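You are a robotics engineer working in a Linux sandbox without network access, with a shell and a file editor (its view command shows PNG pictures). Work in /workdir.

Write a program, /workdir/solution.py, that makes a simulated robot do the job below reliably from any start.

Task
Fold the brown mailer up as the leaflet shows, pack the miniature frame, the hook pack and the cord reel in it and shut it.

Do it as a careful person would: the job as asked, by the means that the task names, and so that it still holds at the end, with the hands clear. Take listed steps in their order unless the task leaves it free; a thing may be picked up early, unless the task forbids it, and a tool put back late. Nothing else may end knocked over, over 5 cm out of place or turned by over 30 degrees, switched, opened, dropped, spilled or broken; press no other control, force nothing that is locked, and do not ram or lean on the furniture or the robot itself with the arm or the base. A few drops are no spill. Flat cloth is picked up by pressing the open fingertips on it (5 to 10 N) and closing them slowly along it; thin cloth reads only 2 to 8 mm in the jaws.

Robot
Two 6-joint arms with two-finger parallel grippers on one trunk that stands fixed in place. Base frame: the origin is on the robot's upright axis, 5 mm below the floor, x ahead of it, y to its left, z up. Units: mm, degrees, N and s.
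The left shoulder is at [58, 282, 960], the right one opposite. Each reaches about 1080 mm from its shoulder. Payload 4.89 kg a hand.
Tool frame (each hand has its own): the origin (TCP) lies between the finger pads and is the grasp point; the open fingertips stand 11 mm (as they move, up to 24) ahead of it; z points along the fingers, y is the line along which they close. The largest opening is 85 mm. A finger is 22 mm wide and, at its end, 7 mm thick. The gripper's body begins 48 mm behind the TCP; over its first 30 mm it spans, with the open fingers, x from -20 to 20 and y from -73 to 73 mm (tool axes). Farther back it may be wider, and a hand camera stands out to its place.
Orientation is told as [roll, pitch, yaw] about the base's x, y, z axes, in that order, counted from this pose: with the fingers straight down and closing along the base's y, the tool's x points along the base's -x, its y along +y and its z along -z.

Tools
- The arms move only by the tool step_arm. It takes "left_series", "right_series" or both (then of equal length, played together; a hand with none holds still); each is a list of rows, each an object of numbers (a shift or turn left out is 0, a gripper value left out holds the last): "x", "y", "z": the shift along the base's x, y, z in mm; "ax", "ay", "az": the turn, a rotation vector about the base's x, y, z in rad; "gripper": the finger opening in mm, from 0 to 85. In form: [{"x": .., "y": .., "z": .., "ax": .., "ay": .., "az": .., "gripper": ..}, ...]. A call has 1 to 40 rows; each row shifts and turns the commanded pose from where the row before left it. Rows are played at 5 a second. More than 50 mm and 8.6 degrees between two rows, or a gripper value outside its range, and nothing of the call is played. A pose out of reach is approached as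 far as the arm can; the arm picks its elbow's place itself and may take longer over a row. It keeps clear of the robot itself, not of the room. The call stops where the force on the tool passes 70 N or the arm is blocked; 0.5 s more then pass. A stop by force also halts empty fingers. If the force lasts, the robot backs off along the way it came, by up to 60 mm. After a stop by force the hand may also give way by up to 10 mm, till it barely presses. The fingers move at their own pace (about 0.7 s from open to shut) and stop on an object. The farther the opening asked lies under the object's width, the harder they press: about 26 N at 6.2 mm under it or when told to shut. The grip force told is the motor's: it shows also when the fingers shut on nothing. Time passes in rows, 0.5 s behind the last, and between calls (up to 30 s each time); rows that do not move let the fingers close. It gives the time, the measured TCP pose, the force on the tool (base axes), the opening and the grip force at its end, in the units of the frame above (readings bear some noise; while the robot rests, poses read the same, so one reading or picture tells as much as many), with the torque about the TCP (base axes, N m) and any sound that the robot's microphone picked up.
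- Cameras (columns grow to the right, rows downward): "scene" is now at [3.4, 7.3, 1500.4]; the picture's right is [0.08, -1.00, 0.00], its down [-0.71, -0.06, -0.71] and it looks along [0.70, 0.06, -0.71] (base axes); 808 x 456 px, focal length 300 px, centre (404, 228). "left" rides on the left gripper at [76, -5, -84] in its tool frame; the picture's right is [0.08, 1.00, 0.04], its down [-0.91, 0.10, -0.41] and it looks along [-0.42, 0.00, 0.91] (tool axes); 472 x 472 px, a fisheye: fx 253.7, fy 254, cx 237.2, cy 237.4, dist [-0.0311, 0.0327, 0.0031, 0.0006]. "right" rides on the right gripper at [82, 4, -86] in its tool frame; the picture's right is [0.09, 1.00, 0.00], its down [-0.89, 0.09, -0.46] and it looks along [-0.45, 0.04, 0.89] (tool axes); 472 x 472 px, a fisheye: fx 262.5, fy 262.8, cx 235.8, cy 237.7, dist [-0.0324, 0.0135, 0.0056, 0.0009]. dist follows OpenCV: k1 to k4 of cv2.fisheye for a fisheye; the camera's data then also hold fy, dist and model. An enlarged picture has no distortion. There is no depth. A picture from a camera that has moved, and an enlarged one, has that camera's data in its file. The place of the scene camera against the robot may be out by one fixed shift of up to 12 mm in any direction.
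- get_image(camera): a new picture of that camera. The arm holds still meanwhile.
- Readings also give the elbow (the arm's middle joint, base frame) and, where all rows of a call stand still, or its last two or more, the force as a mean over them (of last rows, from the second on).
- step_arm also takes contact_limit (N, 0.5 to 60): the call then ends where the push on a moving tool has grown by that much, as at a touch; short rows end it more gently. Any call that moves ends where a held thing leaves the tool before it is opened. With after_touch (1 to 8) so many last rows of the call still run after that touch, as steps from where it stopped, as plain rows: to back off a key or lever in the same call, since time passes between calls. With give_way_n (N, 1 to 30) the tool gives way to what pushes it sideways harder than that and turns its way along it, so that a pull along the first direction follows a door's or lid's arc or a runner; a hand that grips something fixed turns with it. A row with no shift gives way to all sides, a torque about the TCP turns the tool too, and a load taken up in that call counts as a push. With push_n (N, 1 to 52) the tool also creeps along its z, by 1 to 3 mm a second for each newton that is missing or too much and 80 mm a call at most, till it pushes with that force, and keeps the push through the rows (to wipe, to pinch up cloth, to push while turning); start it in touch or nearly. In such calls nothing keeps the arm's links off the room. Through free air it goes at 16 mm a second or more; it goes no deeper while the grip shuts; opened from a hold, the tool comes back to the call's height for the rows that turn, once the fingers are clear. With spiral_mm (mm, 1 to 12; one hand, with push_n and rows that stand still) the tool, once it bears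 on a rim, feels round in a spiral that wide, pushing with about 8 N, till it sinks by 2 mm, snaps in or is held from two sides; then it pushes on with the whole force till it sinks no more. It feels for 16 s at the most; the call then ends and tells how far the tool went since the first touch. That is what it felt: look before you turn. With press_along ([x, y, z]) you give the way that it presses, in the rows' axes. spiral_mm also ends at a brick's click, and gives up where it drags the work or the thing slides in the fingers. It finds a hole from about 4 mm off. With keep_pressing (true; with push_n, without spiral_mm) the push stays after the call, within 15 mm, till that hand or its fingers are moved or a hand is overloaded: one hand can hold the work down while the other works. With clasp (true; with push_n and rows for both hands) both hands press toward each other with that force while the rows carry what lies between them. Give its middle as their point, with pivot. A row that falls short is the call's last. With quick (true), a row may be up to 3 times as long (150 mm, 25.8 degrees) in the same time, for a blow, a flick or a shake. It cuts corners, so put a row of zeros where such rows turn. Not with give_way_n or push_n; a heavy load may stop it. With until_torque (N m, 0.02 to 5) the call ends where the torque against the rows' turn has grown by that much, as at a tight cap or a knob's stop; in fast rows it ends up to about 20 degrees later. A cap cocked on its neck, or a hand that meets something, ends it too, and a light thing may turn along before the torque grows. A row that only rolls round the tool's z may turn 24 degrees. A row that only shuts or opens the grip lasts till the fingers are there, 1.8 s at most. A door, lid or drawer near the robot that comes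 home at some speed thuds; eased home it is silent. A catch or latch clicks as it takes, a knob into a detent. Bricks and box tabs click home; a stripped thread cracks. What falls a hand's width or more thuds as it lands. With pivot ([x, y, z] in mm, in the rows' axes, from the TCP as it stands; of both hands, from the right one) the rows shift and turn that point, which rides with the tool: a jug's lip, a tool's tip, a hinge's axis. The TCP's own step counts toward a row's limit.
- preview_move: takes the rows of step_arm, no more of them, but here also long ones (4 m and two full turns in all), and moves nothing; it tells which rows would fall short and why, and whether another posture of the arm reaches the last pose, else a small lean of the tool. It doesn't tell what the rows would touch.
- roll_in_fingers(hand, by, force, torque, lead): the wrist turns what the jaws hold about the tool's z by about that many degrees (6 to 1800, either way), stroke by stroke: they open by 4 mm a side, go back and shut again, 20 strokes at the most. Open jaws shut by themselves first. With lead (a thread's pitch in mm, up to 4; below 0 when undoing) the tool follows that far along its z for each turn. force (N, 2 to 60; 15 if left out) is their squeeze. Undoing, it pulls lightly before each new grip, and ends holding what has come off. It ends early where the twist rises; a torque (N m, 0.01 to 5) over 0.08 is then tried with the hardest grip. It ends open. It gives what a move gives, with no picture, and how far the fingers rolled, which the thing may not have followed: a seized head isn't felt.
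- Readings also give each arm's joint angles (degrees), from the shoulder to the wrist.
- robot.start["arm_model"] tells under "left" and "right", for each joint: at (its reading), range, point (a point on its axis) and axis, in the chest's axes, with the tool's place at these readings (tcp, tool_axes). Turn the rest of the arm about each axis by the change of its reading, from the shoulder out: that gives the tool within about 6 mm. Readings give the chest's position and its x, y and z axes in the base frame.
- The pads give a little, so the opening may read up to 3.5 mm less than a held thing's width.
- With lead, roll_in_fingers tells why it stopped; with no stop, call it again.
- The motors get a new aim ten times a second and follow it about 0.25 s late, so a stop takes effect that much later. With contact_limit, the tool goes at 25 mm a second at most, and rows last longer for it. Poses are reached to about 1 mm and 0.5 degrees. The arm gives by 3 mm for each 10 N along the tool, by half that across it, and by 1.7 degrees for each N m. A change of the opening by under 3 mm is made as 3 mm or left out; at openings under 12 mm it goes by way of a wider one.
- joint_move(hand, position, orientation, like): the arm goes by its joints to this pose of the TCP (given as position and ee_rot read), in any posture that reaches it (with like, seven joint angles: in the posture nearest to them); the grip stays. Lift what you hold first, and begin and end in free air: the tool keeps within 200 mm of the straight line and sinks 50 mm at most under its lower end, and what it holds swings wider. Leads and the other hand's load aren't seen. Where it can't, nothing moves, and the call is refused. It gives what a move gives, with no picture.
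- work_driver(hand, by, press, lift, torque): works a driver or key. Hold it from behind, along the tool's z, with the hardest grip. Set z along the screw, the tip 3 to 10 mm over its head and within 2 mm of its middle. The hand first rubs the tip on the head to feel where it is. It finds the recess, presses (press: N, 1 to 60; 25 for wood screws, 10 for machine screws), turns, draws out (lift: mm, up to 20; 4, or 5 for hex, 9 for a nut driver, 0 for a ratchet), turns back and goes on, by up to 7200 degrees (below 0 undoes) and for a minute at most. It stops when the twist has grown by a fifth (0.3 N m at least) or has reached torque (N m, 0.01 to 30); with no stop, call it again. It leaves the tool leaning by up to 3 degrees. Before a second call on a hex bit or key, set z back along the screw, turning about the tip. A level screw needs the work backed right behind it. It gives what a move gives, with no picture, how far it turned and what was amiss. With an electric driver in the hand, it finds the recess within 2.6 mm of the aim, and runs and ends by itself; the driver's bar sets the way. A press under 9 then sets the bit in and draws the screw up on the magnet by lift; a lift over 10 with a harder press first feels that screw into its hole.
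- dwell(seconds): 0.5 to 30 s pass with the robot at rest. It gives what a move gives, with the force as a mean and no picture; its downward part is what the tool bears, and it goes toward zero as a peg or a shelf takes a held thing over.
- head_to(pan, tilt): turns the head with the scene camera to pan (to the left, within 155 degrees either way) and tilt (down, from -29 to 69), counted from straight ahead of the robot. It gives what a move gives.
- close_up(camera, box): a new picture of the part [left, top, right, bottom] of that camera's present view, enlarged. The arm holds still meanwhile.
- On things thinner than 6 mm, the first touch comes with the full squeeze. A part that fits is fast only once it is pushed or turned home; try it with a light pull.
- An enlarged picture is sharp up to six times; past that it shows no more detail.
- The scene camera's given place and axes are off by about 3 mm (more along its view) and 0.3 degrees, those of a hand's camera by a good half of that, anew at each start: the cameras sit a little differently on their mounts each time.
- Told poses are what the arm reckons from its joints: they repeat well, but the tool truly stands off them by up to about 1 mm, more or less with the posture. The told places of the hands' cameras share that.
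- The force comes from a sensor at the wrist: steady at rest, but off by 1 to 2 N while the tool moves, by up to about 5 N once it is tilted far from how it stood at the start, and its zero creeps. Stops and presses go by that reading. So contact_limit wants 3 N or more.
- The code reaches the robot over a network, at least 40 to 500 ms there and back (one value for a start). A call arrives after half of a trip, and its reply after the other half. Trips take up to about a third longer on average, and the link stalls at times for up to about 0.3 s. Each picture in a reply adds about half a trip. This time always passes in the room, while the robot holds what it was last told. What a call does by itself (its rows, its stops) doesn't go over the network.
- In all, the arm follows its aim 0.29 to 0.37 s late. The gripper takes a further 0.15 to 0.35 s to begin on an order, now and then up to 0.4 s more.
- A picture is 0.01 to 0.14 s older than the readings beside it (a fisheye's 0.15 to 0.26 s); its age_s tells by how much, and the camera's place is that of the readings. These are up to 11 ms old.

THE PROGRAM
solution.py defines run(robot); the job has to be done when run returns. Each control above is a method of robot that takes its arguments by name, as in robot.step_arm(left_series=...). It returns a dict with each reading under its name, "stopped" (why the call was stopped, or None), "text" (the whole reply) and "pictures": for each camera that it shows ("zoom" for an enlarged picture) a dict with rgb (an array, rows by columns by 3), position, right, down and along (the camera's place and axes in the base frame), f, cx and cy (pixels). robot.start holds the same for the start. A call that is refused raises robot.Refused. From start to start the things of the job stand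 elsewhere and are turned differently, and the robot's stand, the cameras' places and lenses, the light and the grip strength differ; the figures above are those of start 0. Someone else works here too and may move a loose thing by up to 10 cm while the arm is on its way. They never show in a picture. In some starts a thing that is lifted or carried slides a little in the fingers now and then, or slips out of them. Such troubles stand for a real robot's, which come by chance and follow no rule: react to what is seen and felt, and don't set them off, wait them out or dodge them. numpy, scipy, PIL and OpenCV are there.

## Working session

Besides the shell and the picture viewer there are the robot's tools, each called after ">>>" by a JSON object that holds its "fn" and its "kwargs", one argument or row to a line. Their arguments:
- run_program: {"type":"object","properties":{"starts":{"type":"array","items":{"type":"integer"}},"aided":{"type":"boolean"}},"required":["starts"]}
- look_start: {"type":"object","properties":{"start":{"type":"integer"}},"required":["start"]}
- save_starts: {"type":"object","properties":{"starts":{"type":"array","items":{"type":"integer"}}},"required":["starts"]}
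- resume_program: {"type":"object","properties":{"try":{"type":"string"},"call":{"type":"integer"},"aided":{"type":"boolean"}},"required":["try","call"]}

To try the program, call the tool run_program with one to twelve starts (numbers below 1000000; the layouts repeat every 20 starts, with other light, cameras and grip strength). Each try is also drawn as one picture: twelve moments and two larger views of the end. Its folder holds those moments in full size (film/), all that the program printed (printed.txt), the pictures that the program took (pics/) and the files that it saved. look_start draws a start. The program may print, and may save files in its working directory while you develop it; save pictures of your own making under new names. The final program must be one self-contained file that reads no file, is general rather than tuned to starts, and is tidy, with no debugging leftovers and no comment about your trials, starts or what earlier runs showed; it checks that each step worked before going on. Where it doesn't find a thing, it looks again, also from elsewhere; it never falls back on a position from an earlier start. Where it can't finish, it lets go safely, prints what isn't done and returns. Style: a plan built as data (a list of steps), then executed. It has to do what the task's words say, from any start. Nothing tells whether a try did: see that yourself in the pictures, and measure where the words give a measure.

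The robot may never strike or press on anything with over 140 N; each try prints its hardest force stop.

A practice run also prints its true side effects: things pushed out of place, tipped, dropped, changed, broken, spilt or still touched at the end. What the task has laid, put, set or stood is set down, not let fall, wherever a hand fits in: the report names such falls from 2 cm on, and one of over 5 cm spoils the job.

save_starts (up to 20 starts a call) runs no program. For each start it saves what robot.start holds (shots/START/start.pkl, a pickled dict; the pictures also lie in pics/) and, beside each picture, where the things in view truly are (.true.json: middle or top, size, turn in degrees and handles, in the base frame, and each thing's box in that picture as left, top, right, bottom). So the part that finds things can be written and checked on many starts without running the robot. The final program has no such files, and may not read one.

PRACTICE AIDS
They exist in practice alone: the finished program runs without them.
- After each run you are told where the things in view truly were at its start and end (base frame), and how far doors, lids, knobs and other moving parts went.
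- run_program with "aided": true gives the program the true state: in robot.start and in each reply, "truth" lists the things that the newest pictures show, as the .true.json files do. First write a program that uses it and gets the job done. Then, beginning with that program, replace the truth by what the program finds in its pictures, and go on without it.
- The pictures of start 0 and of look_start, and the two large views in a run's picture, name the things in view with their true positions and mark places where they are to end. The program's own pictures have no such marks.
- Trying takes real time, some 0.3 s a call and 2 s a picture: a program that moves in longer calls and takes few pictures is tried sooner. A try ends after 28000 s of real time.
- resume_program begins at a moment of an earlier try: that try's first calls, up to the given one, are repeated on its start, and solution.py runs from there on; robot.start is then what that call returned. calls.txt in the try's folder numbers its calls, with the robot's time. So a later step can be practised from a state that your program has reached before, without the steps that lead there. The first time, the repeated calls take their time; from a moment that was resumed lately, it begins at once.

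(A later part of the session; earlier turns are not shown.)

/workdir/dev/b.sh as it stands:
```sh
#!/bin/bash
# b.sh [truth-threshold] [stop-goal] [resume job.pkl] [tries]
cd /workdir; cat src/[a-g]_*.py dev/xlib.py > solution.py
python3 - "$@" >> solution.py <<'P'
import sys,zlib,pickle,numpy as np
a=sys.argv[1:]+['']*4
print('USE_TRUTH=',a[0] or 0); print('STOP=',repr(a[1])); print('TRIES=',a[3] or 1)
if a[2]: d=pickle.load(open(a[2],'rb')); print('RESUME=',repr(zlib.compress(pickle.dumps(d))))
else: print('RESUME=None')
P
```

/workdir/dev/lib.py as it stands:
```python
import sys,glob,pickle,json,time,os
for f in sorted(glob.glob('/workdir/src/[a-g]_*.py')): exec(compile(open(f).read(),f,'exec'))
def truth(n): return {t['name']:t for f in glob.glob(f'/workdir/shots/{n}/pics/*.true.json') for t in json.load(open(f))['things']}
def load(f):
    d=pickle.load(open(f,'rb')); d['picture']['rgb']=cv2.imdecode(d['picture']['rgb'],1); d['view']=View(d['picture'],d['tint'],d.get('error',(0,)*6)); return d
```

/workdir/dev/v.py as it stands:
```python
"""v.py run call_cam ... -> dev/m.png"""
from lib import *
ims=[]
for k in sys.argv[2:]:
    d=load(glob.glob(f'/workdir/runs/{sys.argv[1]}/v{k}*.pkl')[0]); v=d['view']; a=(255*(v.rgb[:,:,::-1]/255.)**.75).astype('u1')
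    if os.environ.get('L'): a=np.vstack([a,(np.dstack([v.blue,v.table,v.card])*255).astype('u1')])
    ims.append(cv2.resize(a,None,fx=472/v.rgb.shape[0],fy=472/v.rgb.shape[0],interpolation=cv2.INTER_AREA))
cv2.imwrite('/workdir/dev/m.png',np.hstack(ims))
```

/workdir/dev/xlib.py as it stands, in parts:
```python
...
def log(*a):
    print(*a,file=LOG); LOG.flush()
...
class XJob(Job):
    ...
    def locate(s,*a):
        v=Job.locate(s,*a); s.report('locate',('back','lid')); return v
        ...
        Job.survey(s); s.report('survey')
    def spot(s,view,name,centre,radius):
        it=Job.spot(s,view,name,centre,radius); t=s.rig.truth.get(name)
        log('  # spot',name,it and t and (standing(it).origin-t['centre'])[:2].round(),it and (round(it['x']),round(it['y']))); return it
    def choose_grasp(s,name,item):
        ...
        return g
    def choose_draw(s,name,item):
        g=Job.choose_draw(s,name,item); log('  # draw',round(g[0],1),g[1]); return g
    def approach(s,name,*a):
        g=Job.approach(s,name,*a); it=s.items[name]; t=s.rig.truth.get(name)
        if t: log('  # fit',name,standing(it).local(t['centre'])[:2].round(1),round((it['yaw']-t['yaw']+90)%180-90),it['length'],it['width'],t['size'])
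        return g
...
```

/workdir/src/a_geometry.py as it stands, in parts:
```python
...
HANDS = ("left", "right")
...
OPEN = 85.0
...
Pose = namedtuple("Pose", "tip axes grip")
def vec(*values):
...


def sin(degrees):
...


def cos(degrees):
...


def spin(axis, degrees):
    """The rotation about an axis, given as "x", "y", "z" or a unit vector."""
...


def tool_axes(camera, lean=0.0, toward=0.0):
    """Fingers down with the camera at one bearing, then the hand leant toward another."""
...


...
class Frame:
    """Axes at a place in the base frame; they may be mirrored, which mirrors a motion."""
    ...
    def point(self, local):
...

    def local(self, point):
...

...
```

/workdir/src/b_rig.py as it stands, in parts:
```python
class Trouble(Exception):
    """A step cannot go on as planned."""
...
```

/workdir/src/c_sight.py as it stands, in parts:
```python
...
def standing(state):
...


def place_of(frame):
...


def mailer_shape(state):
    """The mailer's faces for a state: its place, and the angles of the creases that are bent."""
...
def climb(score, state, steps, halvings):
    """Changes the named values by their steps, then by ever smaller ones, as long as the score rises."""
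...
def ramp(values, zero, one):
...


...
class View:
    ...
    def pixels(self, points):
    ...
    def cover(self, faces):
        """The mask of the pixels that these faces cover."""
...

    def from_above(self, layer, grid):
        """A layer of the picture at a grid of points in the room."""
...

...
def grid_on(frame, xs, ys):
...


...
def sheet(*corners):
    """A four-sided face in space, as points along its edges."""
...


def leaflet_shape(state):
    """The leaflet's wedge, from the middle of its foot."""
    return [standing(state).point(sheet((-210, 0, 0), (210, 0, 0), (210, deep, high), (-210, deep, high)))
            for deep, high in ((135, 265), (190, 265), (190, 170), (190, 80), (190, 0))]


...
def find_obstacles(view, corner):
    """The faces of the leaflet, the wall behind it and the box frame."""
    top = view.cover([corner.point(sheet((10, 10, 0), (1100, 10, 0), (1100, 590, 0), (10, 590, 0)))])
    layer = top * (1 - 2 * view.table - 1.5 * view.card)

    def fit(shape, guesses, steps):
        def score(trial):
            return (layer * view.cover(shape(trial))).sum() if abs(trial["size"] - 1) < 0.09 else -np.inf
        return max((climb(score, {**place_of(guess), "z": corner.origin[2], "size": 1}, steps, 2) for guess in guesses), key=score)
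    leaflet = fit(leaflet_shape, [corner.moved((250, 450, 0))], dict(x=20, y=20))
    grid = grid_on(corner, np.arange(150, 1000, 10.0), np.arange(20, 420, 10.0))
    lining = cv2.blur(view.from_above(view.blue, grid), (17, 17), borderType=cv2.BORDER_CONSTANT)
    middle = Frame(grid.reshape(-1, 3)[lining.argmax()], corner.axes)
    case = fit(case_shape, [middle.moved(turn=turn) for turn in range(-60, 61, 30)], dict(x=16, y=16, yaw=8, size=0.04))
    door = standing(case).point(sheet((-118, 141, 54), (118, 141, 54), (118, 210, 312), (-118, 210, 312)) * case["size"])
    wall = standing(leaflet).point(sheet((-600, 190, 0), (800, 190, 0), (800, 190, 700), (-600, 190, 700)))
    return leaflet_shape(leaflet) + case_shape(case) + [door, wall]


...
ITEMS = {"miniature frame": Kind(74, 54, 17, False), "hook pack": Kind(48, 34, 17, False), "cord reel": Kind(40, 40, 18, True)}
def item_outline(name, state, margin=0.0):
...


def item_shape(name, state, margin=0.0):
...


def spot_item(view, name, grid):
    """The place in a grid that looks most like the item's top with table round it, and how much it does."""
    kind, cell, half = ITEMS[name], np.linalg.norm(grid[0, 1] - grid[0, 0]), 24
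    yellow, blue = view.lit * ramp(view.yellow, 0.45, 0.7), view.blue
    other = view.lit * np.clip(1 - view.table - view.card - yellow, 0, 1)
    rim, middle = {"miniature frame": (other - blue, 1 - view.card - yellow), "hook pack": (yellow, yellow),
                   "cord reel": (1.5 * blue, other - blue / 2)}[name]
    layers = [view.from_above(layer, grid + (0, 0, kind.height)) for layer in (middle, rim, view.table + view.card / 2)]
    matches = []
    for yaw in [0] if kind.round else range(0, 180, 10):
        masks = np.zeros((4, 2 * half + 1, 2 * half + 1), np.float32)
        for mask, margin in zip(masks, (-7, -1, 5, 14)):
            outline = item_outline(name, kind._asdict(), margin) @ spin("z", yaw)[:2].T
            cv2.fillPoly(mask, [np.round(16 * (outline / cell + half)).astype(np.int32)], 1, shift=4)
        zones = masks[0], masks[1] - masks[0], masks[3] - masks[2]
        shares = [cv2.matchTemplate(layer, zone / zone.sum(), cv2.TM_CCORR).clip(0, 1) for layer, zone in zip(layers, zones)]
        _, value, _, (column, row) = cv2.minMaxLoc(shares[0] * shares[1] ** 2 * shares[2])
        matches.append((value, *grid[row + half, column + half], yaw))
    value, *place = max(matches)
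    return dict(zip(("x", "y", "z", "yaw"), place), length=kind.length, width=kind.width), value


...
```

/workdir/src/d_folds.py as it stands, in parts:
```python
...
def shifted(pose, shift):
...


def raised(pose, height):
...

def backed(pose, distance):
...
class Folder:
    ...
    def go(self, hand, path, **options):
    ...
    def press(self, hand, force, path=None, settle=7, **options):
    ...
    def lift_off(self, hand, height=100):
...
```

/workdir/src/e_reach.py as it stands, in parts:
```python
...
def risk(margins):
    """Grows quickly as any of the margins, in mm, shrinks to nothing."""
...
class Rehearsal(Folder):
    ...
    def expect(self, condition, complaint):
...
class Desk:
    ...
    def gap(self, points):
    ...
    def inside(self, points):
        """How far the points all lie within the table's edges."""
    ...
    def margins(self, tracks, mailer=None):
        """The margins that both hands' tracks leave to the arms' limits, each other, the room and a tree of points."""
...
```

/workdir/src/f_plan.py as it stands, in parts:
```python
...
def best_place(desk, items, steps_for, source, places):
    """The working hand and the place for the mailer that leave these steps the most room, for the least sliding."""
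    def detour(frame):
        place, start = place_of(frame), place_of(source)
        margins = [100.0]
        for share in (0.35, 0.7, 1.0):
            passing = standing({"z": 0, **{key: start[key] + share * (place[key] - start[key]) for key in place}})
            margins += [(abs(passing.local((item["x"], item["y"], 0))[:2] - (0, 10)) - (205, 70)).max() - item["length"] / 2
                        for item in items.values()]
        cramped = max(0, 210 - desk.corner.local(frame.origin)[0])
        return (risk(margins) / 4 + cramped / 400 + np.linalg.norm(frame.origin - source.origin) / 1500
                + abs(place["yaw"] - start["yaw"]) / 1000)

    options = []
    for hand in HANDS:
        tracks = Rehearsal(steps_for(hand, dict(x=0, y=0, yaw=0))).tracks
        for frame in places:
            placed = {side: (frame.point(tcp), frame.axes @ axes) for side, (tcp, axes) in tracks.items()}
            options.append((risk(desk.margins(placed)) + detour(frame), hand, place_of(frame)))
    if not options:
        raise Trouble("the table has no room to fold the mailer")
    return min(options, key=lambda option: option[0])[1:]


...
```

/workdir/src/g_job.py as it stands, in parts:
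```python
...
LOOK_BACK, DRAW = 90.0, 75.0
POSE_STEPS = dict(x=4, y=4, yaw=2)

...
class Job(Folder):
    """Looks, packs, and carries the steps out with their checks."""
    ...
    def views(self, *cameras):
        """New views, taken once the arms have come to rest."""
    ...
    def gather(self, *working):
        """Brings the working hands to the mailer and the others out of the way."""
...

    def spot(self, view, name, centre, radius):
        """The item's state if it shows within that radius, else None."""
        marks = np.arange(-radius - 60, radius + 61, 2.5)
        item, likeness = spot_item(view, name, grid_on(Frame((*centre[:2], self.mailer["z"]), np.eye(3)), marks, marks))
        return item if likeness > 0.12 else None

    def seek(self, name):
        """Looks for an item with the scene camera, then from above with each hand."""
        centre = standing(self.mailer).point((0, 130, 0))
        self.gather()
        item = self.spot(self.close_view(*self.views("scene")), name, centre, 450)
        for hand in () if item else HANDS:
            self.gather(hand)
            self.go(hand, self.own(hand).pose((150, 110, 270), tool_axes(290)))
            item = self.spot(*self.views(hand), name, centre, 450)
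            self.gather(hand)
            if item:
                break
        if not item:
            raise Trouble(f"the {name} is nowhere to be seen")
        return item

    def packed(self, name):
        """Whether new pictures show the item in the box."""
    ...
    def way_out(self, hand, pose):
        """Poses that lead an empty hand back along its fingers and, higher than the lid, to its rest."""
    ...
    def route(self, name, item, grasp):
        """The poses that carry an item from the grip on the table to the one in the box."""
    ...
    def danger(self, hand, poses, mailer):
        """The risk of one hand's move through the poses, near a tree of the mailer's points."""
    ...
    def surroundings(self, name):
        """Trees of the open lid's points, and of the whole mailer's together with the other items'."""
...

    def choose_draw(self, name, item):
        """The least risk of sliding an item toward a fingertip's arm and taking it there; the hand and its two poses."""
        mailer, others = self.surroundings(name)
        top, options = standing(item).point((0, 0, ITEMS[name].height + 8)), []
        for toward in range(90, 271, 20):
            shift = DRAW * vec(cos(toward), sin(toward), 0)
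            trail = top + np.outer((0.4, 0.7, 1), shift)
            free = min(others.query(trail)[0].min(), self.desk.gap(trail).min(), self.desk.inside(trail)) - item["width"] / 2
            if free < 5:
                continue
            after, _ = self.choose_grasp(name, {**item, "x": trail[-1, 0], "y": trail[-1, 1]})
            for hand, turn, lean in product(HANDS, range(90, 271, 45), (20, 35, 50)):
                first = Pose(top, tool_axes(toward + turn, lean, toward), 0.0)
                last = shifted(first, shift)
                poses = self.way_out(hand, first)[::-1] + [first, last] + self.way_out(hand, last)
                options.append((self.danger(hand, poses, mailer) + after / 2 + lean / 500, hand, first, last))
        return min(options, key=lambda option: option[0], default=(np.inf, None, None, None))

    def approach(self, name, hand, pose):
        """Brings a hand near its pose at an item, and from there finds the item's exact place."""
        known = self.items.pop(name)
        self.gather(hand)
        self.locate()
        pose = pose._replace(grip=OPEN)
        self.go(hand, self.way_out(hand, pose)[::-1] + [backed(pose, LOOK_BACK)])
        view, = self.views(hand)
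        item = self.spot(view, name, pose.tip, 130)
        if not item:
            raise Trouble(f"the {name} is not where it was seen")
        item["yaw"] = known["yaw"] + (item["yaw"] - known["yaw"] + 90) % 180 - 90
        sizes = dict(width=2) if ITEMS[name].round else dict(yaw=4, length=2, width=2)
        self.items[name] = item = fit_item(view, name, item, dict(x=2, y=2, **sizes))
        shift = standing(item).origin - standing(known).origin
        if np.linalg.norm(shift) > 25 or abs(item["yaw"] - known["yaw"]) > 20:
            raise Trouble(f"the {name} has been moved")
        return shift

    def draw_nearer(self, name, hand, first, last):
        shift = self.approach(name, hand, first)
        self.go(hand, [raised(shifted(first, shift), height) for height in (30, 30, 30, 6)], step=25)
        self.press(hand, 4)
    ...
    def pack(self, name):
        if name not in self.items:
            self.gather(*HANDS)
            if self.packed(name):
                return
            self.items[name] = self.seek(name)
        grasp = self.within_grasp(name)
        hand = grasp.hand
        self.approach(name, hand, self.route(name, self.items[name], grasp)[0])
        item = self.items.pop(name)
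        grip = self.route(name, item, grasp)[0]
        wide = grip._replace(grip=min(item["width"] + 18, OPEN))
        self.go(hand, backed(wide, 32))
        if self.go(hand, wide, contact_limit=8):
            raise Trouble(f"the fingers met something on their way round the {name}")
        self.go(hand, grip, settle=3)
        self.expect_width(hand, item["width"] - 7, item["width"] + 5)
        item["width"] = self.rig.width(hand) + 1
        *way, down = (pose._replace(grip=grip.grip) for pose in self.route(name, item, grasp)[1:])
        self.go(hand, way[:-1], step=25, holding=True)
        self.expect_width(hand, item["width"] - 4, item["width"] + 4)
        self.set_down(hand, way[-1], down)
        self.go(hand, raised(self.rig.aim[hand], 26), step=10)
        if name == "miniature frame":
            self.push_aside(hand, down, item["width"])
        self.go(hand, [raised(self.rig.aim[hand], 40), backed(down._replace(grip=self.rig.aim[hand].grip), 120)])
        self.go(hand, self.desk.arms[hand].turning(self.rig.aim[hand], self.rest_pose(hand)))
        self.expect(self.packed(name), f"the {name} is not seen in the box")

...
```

View /workdir/dev/m.png

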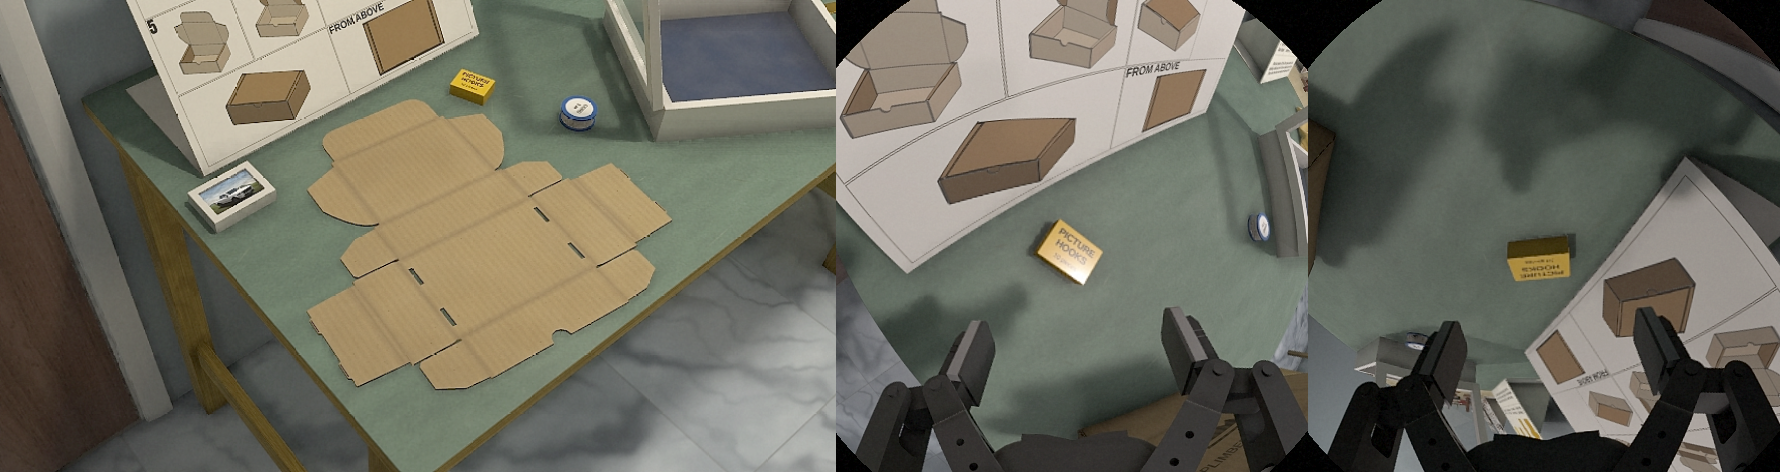

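```bash
cd /workdir/dev && cat > t_items.py <<'P'
from lib import *
crops=[]
for f in sorted(glob.glob('/workdir/runs/0[34][901]_*/v*.pkl')):
    d=pickle.load(open(f,'rb'))
    if 'approach' not in d['why'] or 'locate' in d['why']: continue
    d=load(f); k=d['goal'][9:]; t=d['truth'][k]; v=d['view']
    u,w=v.pixels(np.array([t['centre']],float))[0].astype(int)
    a=np.vstack([cv2.getRectSubPix(im,(110,110),(float(u),float(w))) for im in (v.rgb[:,:,::-1].copy(),(np.dstack([v.lit*ramp(v.yellow,.45,.7),v.table,v.card])*255).astype('u1'))])
    crops.append(a)
print(len(crops)); crops+= [crops[0]*0]*(-len(crops)%14)
cv2.imwrite('m.png',np.vstack([np.hstack(crops[i:i+14]) for i in range(0,len(crops),14)]))
P
python3 t_items.py
```

```text
41
```

View /workdir/dev/m.png

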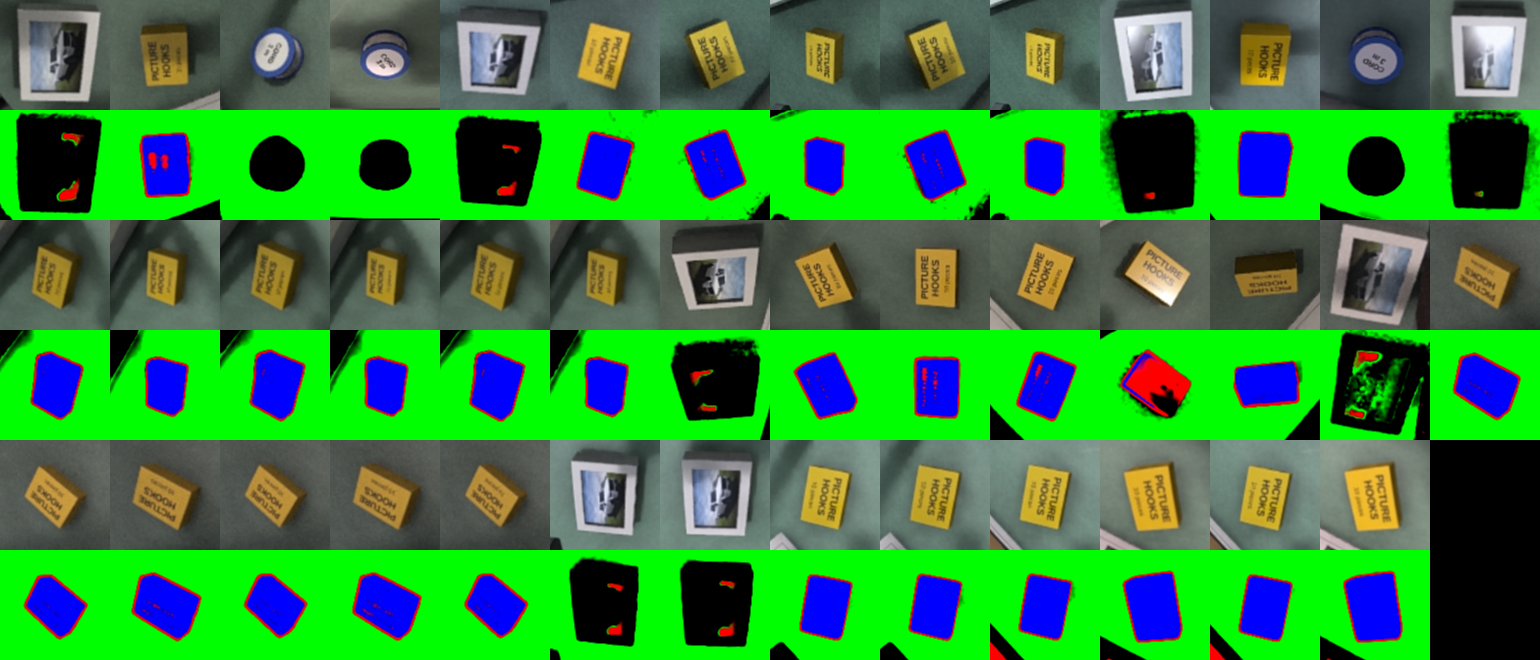

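```bash
cd /workdir && python3 - <<'P'
p='src/c_sight.py'; s=open(p).read()
a=s.index('def spot_item'); 
s=s[:a]+'''def spot_item(view, name, grid, coloured):
    """The place in a grid that looks most like the item's top with table round it, and how much it does."""
    kind, cell, half = ITEMS[name], np.linalg.norm(grid[0, 1] - grid[0, 0]), 24
    yellow, blue = view.lit * ramp(view.yellow, 0.45, 0.7), view.blue
    other = view.lit * np.clip(1 - view.table - view.card - yellow, 0, 1)
    rim, middle = {"miniature frame": (other - blue, 1 - view.card - yellow), "hook pack": (yellow, yellow),
                   "cord reel": (1.5 * blue, other - blue / 2)}[name]
    layers = (middle, rim, view.table + view.card / 2) if coloured else (1 - view.table, view.lit - view.table, view.table)
    layers = [view.from_above(layer, grid + (0, 0, kind.height)) for layer in layers]
    matches = []
    for yaw in [0] if kind.round else range(0, 180, 10):
        masks = np.zeros((4, 2 * half + 1, 2 * half + 1), np.float32)
        for mask, margin in zip(masks, (-7, -1, 5, 14)):
            outline = item_outline(name, kind._asdict(), margin) @ spin("z", yaw)[:2].T
            cv2.fillPoly(mask, [np.round(16 * (outline / cell + half)).astype(np.int32)], 1, shift=4)
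        zones = masks[0], masks[1] - masks[0], masks[3] - masks[2]
        shares = [cv2.matchTemplate(layer, zone / zone.sum(), cv2.TM_CCORR).clip(0, 1) for layer, zone in zip(layers, zones)]
        _, value, _, (column, row) = cv2.minMaxLoc(shares[0] * shares[1] ** 2 * shares[2] ** (1 if coloured else 6))
        matches.append((value, *grid[row + half, column + half], yaw))
    value, *place = max(matches)
    return dict(zip(("x", "y", "z", "yaw"), place), length=kind.length, width=kind.width), value


def fit_item(view, name, state, mailer):
    """The place, turn and size whose outline holds the most that is neither the table nor the mailer."""
    near_mailer = cv2.dilate(view.cover(mailer_shape(mailer)), np.ones((15, 15)))
    layer = (view.lit - 2 * view.table - 2 * view.card * near_mailer).astype(np.float32)
    kind = ITEMS[name]

    def score(trial):
        if abs(trial["length"] / kind.length - 1) > 0.14 or abs(trial["width"] / kind.width - 1) > 0.14:
            return -np.inf
        return float((layer * view.cover(item_shape(name, trial, 1))).sum())
    if kind.round:
        return climb(score, state, dict(x=3, y=3, width=2), 3)
    state = max((climb(score, {**state, "yaw": state["yaw"] + turn}, dict(x=3, y=3, yaw=10), 2) for turn in (0, 45, 90, 135)), key=score)
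    return climb(score, state, dict(x=2, y=2, yaw=4, length=2, width=2), 3)
'''
open(p,'w').write(s)

p='src/g_job.py'; s=open(p).read()
a=s.index('    def spot(self'); b=s.index('    def seek(')
s=s[:a]+'''    def spot(self, view, name, centre, radius, coloured=True):
        """The item's state if it shows within that radius, else None. Glare may leave only its shape to go by."""
        marks = np.arange(-radius - 60, radius + 61, 2.5)
        item, likeness = spot_item(view, name, grid_on(Frame((*centre[:2], self.mailer["z"]), np.eye(3)), marks, marks), coloured)
        return fit_item(view, name, item, self.mailer) if likeness > 0.12 else None

'''+s[b:]
a=s.index('    def choose_draw('); b=s.index('        item = self.items.pop(name)\n        grip = ')
s=s[:a]+'''    def choose_draw(self, name, item):
        """The least risk of sliding an item toward a fingertip's arm and taking it there; the hand and its two poses."""
        mailer, others = self.surroundings(name)
        top, options = standing(item).point((0, 0, ITEMS[name].height + 8)), []
        for toward in range(90, 271, 20):
            shift = DRAW * vec(cos(toward), sin(toward), 0)
            trail = top + np.outer((0.4, 0.7, 1), shift)
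            free = min(others.query(trail)[0].min(), self.desk.gap(trail).min(), self.desk.inside(trail)) - item["width"] / 2
            if free < 5:
                continue
            after, _ = self.choose_grasp(name, {**item, "x": trail[-1, 0], "y": trail[-1, 1]})
            for hand, turn, lean in product(HANDS, range(90, 271, 45), (20, 35, 50)):
                first = Pose(top, tool_axes(toward + turn, lean, toward), 0.0)
                last = shifted(first, shift)
                poses = self.way_out(hand, first)[::-1] + [first, last] + self.way_out(hand, last)
                options.append((self.danger(hand, poses, mailer) + min(after, 1 + after / 3) + 0.2 + lean / 500, hand, first, last))
        return min(options, key=lambda option: option[0], default=NO_DRAW)

    def approach(self, name, hand, pose, leeway):
        """Brings a hand near its pose at an item and finds how the item lies off its known place.

        Where it is far off, or turned by more than the leeway, the hand goes back and None is returned.
        """
        known = self.items.pop(name)
        self.gather(hand)
        self.locate()
        pose = pose._replace(grip=OPEN)
        self.go(hand, self.way_out(hand, pose)[::-1] + [backed(pose, LOOK_BACK)])
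        view, = self.views(hand)
        item = self.spot(view, name, pose.tip, 130) or self.spot(view, name, pose.tip, 25, coloured=False)
        self.expect(item, f"the {name} is not where it was seen")
        turn = 0 if ITEMS[name].round else (item["yaw"] - known["yaw"] + 90) % 180 - 90
        self.items[name] = {**item, "yaw": known["yaw"] + turn}
        shift = standing(item).origin - standing(known).origin
        if np.linalg.norm(shift) < 20 and abs(turn) < leeway:
            return shift
        self.go(hand, self.way_out(hand, pose))
        return None

    def draw_nearer(self, name, hand, first, last):
        shift = self.approach(name, hand, first, 180)
        if shift is None:
            return
        self.go(hand, [raised(shifted(first, shift), height) for height in (30, 30, 30, 6)], step=25)
        self.press(hand, 4)
        self.press(hand, 4, shifted(self.rig.aim[hand], last.tip - first.tip), settle=2, step=7)
        self.lift_off(hand, 20)
        self.items[name].update(zip("xy", last.tip + shift))
        self.go(hand, self.way_out(hand, last))

    def reach_for(self, name):
        """Brings a hand before an item and returns its grasp; an item that lies awkwardly is first drawn nearer."""
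        for _ in range(6):
            cost, grasp = self.choose_grasp(name, self.items[name])
            draw_cost, *draw = self.choose_draw(name, self.items[name]) if cost > 0.9 else NO_DRAW
            if draw_cost < cost:
                self.draw_nearer(name, *draw)
            elif cost > 3:
                break
            elif self.approach(name, grasp.hand, self.route(name, self.items[name], grasp)[0], 15) is not None:
                return grasp
        raise Trouble(f"the {name} cannot be reached without knocking something")

    def pack(self, name):
        if name not in self.items:
            self.gather(*HANDS)
            if self.packed(name):
                return
            self.items[name] = self.seek(name)
        grasp = self.reach_for(name)
        hand = grasp.hand
'''+s[b:]
s=s.replace('''POSE_STEPS =''','''NO_DRAW = np.inf, None, None, None
POSE_STEPS =''',1)
open(p,'w').write(s)

p='src/f_plan.py'; s=open(p).read()
s=s.replace('''            options.append((risk(desk.margins(placed)) + detour(frame), hand, place_of(frame)))''','''            fingers = np.vstack([tcp + axes @ (0, side, 12) for tcp, axes in placed.values() for side in (-42, 0, 42)])
            brushed = [np.linalg.norm(fingers - standing(item).origin, axis=1).min() - item["length"] / 2 - 10 for item in items.values()]
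            options.append((risk(desk.margins(placed)) + risk(brushed) / 4 + detour(frame), hand, place_of(frame)))''')
open(p,'w').write(s)
p='dev/xlib.py'; s=open(p).read()
s=s.replace("def spot(s,view,name,centre,radius):\n        it=Job.spot(s,view,name,centre,radius)","def spot(s,view,name,centre,radius,**k):\n        it=Job.spot(s,view,name,centre,radius,**k)")
s=s.replace("log('  # spot',name,it and t and (standing(it).origin-t['centre'])[:2].round(),it and (round(it['x']),round(it['y']))); return it","log('  # spot',name[:4],it and ((standing(it).origin-t['centre'])[:2].round() if t else (round(it['x']),round(it['y']))),it and t and round((it['yaw']-t['yaw']+90)%180-90)); return it")
s=s.replace("log('  # fit',name,standing(it).local(t['centre'])[:2].round(1),round((it['yaw']-t['yaw']+90)%180-90),it['length'],it['width'],t['size'])","log('  # size',round(it['length']-t['size'][0]),round(it['width']-t['size'][1]))")
open(p,'w').write(s)
P
cd dev && cat > t_items.py <<'P'
from lib import *
j=Job(None); out=[]
for f in sorted(glob.glob('/workdir/runs/04*/v*.pkl')):
    d=pickle.load(open(f,'rb'))
    if 'approach' not in d['why'] or 'locate' in d['why']: continue
    d=load(f); k=d['goal'][9:]; t=d['truth'][k]; v=d['view']; j.mailer=d['mailer']; t0=time.time()
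    a=j.spot(v,k,t['centre'],130); b=j.spot(v,k,np.add(t['centre'],(8,-8,0)),25,coloured=False); it=a or b
    out.append(f"{k[0]}{'' if a else '!'}{'' if b else '?'} {standing(it).local(t['centre'])[:2].round().astype(int).tolist()} {0 if k[0]=='c' else round((it['yaw']-t['yaw']+90)%180-90)} {it['length']-t['size'][0]:.0f} {it['width']-t['size'][1]:.0f}")
print('; '.join(out),time.time()-t0)
P
python3 t_items.py; cat p.sh; cat t_plan.py
```

```text
m [1, 1] 0 -2 1; h [-1, -1] 0 -1 0; c [0, 2] 0 -1 -0; c [-1, 0] 0 -1 -1; m [1, 1] 0 0 0; h [0, 0] 0 1 0; h [-1, 0] 1 0 0; h [-1, 2] 0 0 0; h [-1, 0] 0 0 -0; h [-2, 2] 0 0 0; m [0, 0] 1 0 2; h [0, 2] 0 0 0; c [0, 2] 0 -1 0; m [-2, 2] 0 4 1; h [-1, 0] 1 0 0; h [-1, 1] 1 1 1; h [-1, 0] 2 0 0; h [-1, 1] 1 0 1; h [0, 0] 1 -0 0; h [-1, 1] 1 0 0; m [2, 2] 0 -0 0; h [-1, 0] 0 0 -0; h [-1, -1] 1 0 -1; h [0, -1] 0 0 -0; h! [0, 1] 0 2 2; h [2, -1] 0 0 -0; m [-18, -2] -82 6 4; h [1, 1] 0 0 0; h [1, 1] 0 0 0; h [0, 0] 0 -0 -0; h [1, 0] 1 0 0; h [1, 1] 0 0 0; h [1, 0] 1 0 0; m [1, 0] 0 -0 -0; m [1, 0] 0 -1 0; h [-1, 0] 0 -0 -1; h [-1, 0] 0 -0 -1; h [-1, 0] 0 0 -1; h [-2, 2] 0 -1 -2; h [-2, 0] 0 -0 -1; h [-2, 2] 0 -1 -2 0.1868760585784912
cd /workdir/dev; export OMP_NUM_THREADS=1; (python3 t_plan.py 0 1 22 23 4 5 6 7 8 9 > /tmp/a.txt 2>&1 &  python3 t_plan.py 10 11 12 13 14 15 36 17 18 19 > /tmp/b.txt 2>&1; wait); cat /tmp/a.txt; grep -q Traceback /tmp/a.txt || cat /tmp/b.txt
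from lib import *
N9='far near bench j6 sing s1 s2 s3 obst'.split()
def worst(mg,n=9): i=np.argmin(mg); return f"{'lrx'[i//n]}.{(N9+['box'])[i%n] if i<2*n else ''} {mg[i]:.0f}"
def setup(n):
    T=truth(n); m=T['brown mailer']; S=pickle.load(open(f'/workdir/shots/{n}/start.pkl','rb')); v=View(S['pictures']['scene'],table_tint(S['pictures']['scene']['rgb']))
    z=m['foot_top_z'][0]; s,_=find_blank(v,z); C=find_corner(v,s); D=Desk(S,C,find_obstacles(v,C))
    items={k:dict(x=T[k]['centre'][0],y=T[k]['centre'][1],z=z,yaw=T[k]['yaw'],length=T[k]['size'][0],width=T[k]['size'][1]) for k in ITEMS if k in T}
    class R: pass
    r=R(); r.start=S; j=Job(Rig(r)); j.desk=D; j.items=items; j.mailer=s
    return j
if __name__=='__main__':
  for n in map(int,sys.argv[1:]):
    j=setup(n); D,s,items=j.desk,j.mailer,j.items; z=s['z']; t=time.time()
    P=make_plan(D,s,items); mid=standing(s).point((0,0,190))
    out=[worst(D.margins({h:track([Pose(mid+(0,y,0),tool_axes(c),OPEN) for c in(110,180,250)]+[j.rest_pose(h),j.park_pose(h)]) for h,y in zip(HANDS,(130,-130))}))]
    for st in(P[:2],P[2:3],P[3:12]+P[15:]):
        F=standing({**st[0].hold.place,'z':z}); zero=dict(x=0,y=0,yaw=0)
        tr=Rehearsal([q._replace(hold=q.hold._replace(place=zero)) for q in st]).tracks; mg=D.margins({h:(F.point(a),F.axes@b) for h,(a,b) in tr.items()})
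        out.append(f"{st[-1].hand[0]} {D.corner.local(F.origin)[:2].round().astype(int)} {place_of(F)['yaw']-place_of(D.corner)['yaw']:.0f} {worst(mg)}")
    t=time.time()-t; j.mailer={**s,**P[3].hold.place}
    for q in P[:12]: j.mailer.update(q.leaves)
    for k in list(items):
        c,g=j.choose_grasp(k,items[k]); o=f"{g.hand[0]}{g.lean}{'ORL'[int(g.lane)]} {c:.1f}"
        for _ in range(2):
          if c>.9:
            t0=time.time(); d,h,f,l=j.choose_draw(k,items[k]); o+=f" >{d:.1f} ({time.time()-t0:.0f}s)"
            if d>c: break
            items[k].update(zip('xy',l.tip)); c,g=j.choose_grasp(k,items[k]); o+=f" {g.hand[0]}{g.lean}{'ORL'[int(g.lane)]} {c:.1f}"
        if c>.7:
            rt=j.route(k,items[k],g); rt=j.way_out(g.hand,rt[0])[::-1]+rt
            o+=' '+worst(D.margins({g.hand:track([p for l in zip(rt,rt[1:]) for p in between(*l)]),OTHER[g.hand]:track([j.park_pose(OTHER[g.hand])])},cKDTree(filled(mailer_shape(j.mailer),3))),10)
        out.append(o); items.pop(k)
    print(n,round(t),' | '.join(out[int(os.environ.get('K',0)):]),flush=True)
```

```bash
cd /workdir/dev; python3 - <<'P'
from lib import *
for f in sorted(glob.glob('/workdir/runs/041_start4/v*.pkl')):
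    d=pickle.load(open(f,'rb'))
    if 'approach' in d['why'] and 'locate' not in d['why']: print(f,d['tint']); break
P
L=1 python3 v.py 041_start4 007_left 255_left 269_left
```

```text
/workdir/runs/041_start4/v255_left.pkl [-0.0506199   0.06132816]
```

View /workdir/dev/m.png

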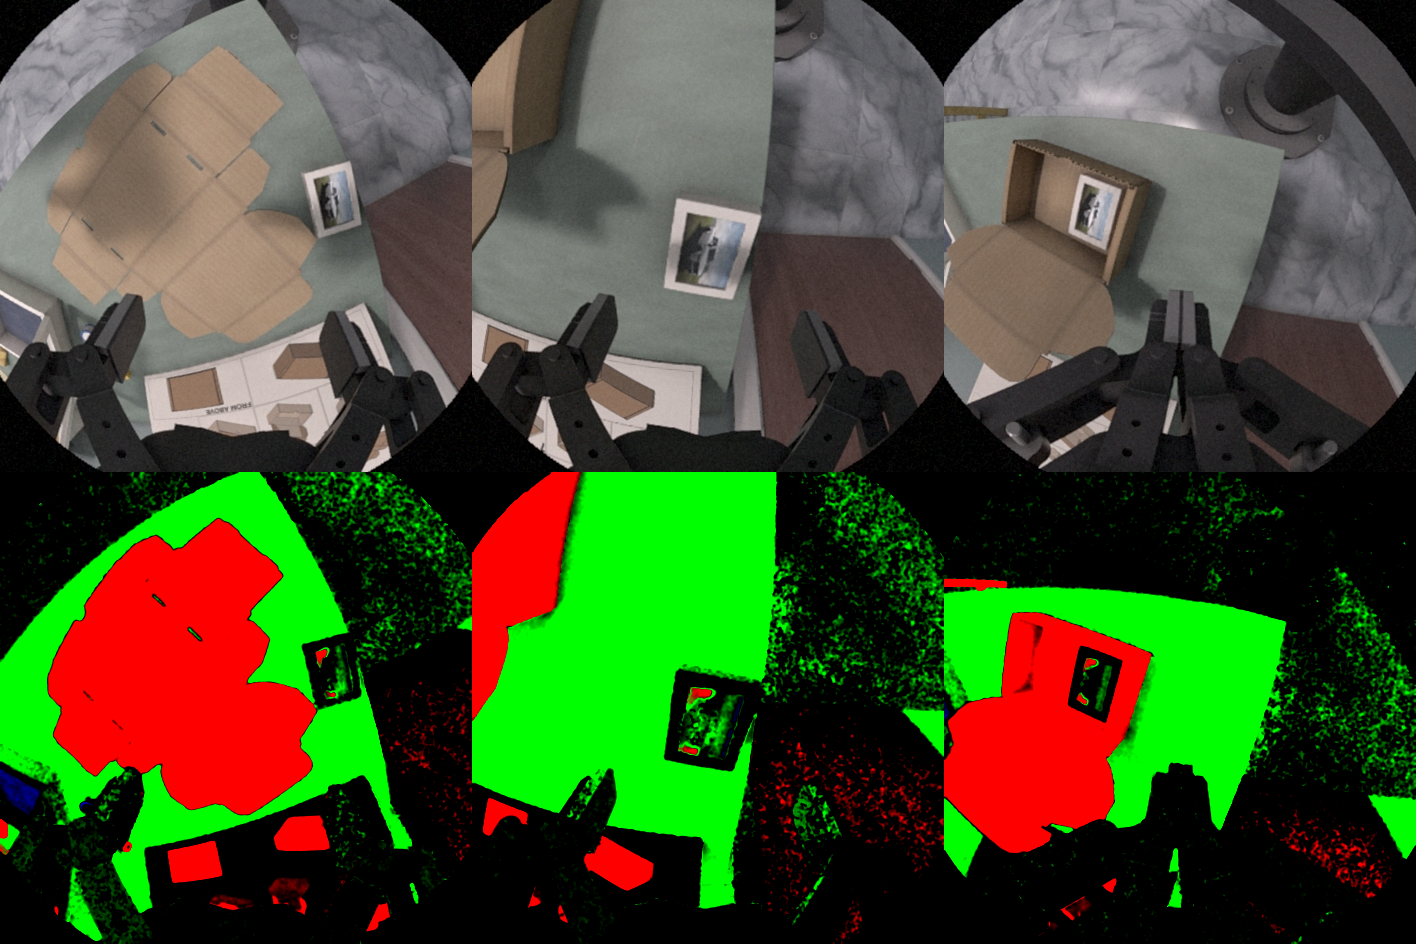

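```bash
cd /workdir && python3 - <<'P'
p='src/c_sight.py'; s=open(p).read()
s=s.replace('''def fit_item(view, name, state, mailer):''','''def fit_item(view, name, state, mailer, corner):''')
s=s.replace('''    layer = (view.lit - 2 * view.table - 2 * view.card * near_mailer).astype(np.float32)''','''    layer = table_top(view, corner) * (view.lit - 2 * view.table - 2 * view.card * near_mailer).astype(np.float32)''')
s=s.replace('''    top = view.cover([corner.point(sheet((10, 10, 0), (1100, 10, 0), (1100, 590, 0), (10, 590, 0)))])
    layer = top * (1 - 2 * view.table - 1.5 * view.card)''','''    layer = table_top(view, corner) * (1 - 2 * view.table - 1.5 * view.card)''')
s=s.replace('''def leaflet_shape(state):''','''def table_top(view, corner):
    return view.cover([corner.point(sheet((6, 6, 0), (1100, 6, 0), (1100, 590, 0), (6, 590, 0)))])


def leaflet_shape(state):''')
s=s.replace('''        if abs(trial["length"] / kind.length - 1) > 0.14 or abs(trial["width"] / kind.width - 1) > 0.14:
            return -np.inf''','''        stretch = max(abs(trial["length"] / kind.length - 1), abs(trial["width"] / kind.width - 1))
        if stretch > 0.14 or np.hypot(trial["x"] - spotted["x"], trial["y"] - spotted["y"]) > 18:
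            return -np.inf''')
s=s.replace('''def fit_item(view, name, state, mailer, corner):''','''def fit_item(view, name, spotted, mailer, corner):''')
s=s.replace('''        return climb(score, state, dict(x=3, y=3, width=2), 3)
    state = max((climb(score, {**state, "yaw": state["yaw"] + turn}''','''        return climb(score, spotted, dict(x=3, y=3, width=2), 3)
    state = max((climb(score, {**spotted, "yaw": spotted["yaw"] + turn}''')
open(p,'w').write(s)
p='src/g_job.py'; s=open(p).read()
s=s.replace("fit_item(view, name, item, self.mailer)","fit_item(view, name, item, self.mailer, self.desk.corner)")
open(p,'w').write(s)
p='dev/t_items.py'; s=open(p).read()
s=s.replace("j.mailer=d['mailer'];","j.mailer=d['mailer']; j.desk=namedtuple('D','corner')(Frame(*pickle.load(open(glob.glob(os.path.dirname(f)+'/job*.pkl')[0],'rb'))['corner']));")
s=s.replace("print('; '.join(out)","print('; '.join(o for o in out if o[0]!='h')")
open(p,'w').write(s)
P
cd dev && python3 t_items.py && bash p.sh
```

```text
m [1, 1] 0 -2 1; c [0, 2] 0 -1 -0; c [-1, 0] 0 -1 -1; m [1, 1] 0 0 0; m [0, 0] 1 0 2; c [0, 2] 0 -1 0; m [-2, 2] 0 4 1; m [2, 2] 0 -0 0; m [-1, 0] 1 -7 -2; m [1, 0] 0 -0 -0; m [1, 0] 0 -1 0 0.18666911125183105
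Traceback (most recent call last):
  File "/workdir/dev/t_plan.py", line 18, in <module>
    tr=Rehearsal([q._replace(hold=q.hold._replace(place=zero)) for q in st]).tracks; mg=D.margins({h:(F.point(a),F.axes@b) for h,(a,b) in tr.items()})
                                  ^^^^^^^^^^^^^^^
AttributeError: 'NoneType' object has no attribute '_replace'
```

```bash
cd /workdir/dev && sed -i 's/P\[15:\]/P[15:-1]/' t_plan.py && timeout 570 bash p.sh
```

```text
0 6 x. 164 | l [295  50] -14 l.far 10 | r [301  72] -14 x. 71 | l [191 127] -20 x. 21 | l8L 0.3 | l-32L 15.1 >1.3 (3s) l-32L 0.9 >0.8 (3s) l-32L 0.5 | l8L 0.6
1 4 l.s1 154 | l [165  79] -17 l.obst 64 | r [220  56] -17 x. 71 | l [200 136] -40 r.far 29 | l8L 0.1 | r15R 0.4 | r30R 0.3
22 3 l.s1 159 | l [146  63] -22 l.obst 78 | r [146  63] -22 x. 71 | l [186 118] -30 x. 30 | l8L 0.3 | r30R 39.4 >3.4 (3s) l8L 5.3 >0.9 (3s) l8L 0.5 | r8R 0.1
23 6 r.obst 51 | l [217  49] -7 l.far 49 | r [241  79] -7 x. 71 | l [131 134] -30 x. 30 | l30L 1.0 >1.3 (1s) l.obst 17 | r-22O 8.6 >1.9 (4s) r22O 1.7 >1.6 (4s) l15O 1.2 l.box 2 | r22L 1.8 >1.6 (9s) r15R 0.5
4 6 r.obst 20 | l [278  86] 18 r.s1 78 | r [346  68] 18 r.s1 54 | l [266  98] -10 x. 22 | l8L 0.1 | l-32L 1.4 >1.3 (3s) l22L 0.8 l.box -2 | l22L 1.0 >0.5 (10s) l15L 0.1
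5 6 r.far 36 | l [301  49] 7 l.far -8 | r [278  79] 7 x. 71 | l [138 109] -20 r.far 16 | l8L 0.6 | l8L 0.6 | r22L 1.5 >0.8 (12s) r15R 0.2
6 6 l.bench 163 | l [218  98] -3 l.obst 37 | r [277  83] -3 r.s2 2 | r [287 113] -20 x. 20 | r8L 0.1 | l-32L 0.5 | r8L 0.2
7 4 l.j6 120 | l [288  86] 24 r.j6 57 | r [370  48] 24 x. 71 | r [290 128] -50 r.obst 12 | l8L 0.1 | l-22L 3.0 >1.6 (2s) r8R 0.8 r.box 3 | r8R 0.6
8 6 l.far 144 | r [265  48] -2 r.far 22 | r [326  70] -2 r.s1 68 | r [186 100] -10 x. 12 | l8L 0.4 | r8R 0.1 | r22R 0.2
9 6 r.obst 155 | l [262 110] 10 l.obst 46 | r [329  76] 10 r.s1 42 | r [249 131] -40 x. 30 | l8L 0.1 | r8R 0.3 | r22L 1.3 >1.2 (7s) r15R 0.4
10 5 x. 164 | r [236  53] -26 r.obst 39 | l [304  56] -26 l.s1 66 | l [194 111] 10 x. 30 | l8R 0.2 | r15R 0.3 | r-12R 0.2
11 4 r.far 49 | l [326  85] 24 r.j6 81 | r [228  61] 24 x. 71 | l [208 141] -50 r.far 25 | l8R 1.2 >0.8 (3s) l8R 0.5 | l8L 0.1 | l15L 0.6
12 6 r.obst 147 | l [276  72] 0 l.obst 64 | r [276  71] 0 x. 71 | l [196 126] -30 x. 30 | l8L 0.1 | l15L 0.6 | l22L 4.3 >2.4 (7s) l8L 0.7 l.box -1
13 6 x. 164 | r [255  54] -7 r.far 13 | l [258  79] -7 x. 71 | l [178 109] 0 l.far 26 | l8L 1.1 >2.1 (3s) l.j6 9 | r15R 0.5 | r-12R 0.1
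14 5 x. 164 | l [212  48] -17 l.far -11 | r [218  69] -17 r.s1 58 | l [168  99] -10 x. 22 | l-22L 0.5 | r30L 0.7 | r8R 0.2
15 6 l.far 130 | l [325  52] 2 l.far 10 | r [384  70] 2 x. 71 | r [244 125] -30 r.far 23 | l8L 0.1 | r8R 0.1 | r22R 0.2
36 6 r.s1 143 | r [222 105] -18 l.bench 58 | l [273  68] -18 l.bench 15 | r [133 123] -10 x. 30 | r8R 0.6 | r-32R 0.4 | r8R 0.1
17 5 l.j6 117 | l [315 127] 27 r.j6 38 | r [335  43] 27 x. 71 | r [285 123] -40 x. 30 | l8L 0.1 | r15R 1.4 >1.0 (2s) r15R 0.5 | l8L 0.4
18 2 x. 164 | r [162  99] -26 x. 41 | l [142  57] -26 x. 10 | l [152 112] -20 x. 30 | r8R 0.1 | r8R 0.3 | r8R 0.1
19 5 x. 122 | l [275 101] 19 r.j6 43 | r [244  66] 19 x. 71 | r [224 121] -30 x. 30 | l8L 0.1 | r8R 0.2 | r15R 0.3
```

```bash
cd /workdir && dev/b.sh 0 "" "" 3 && python3 -c "import solution"
```

```text
(no output)
```

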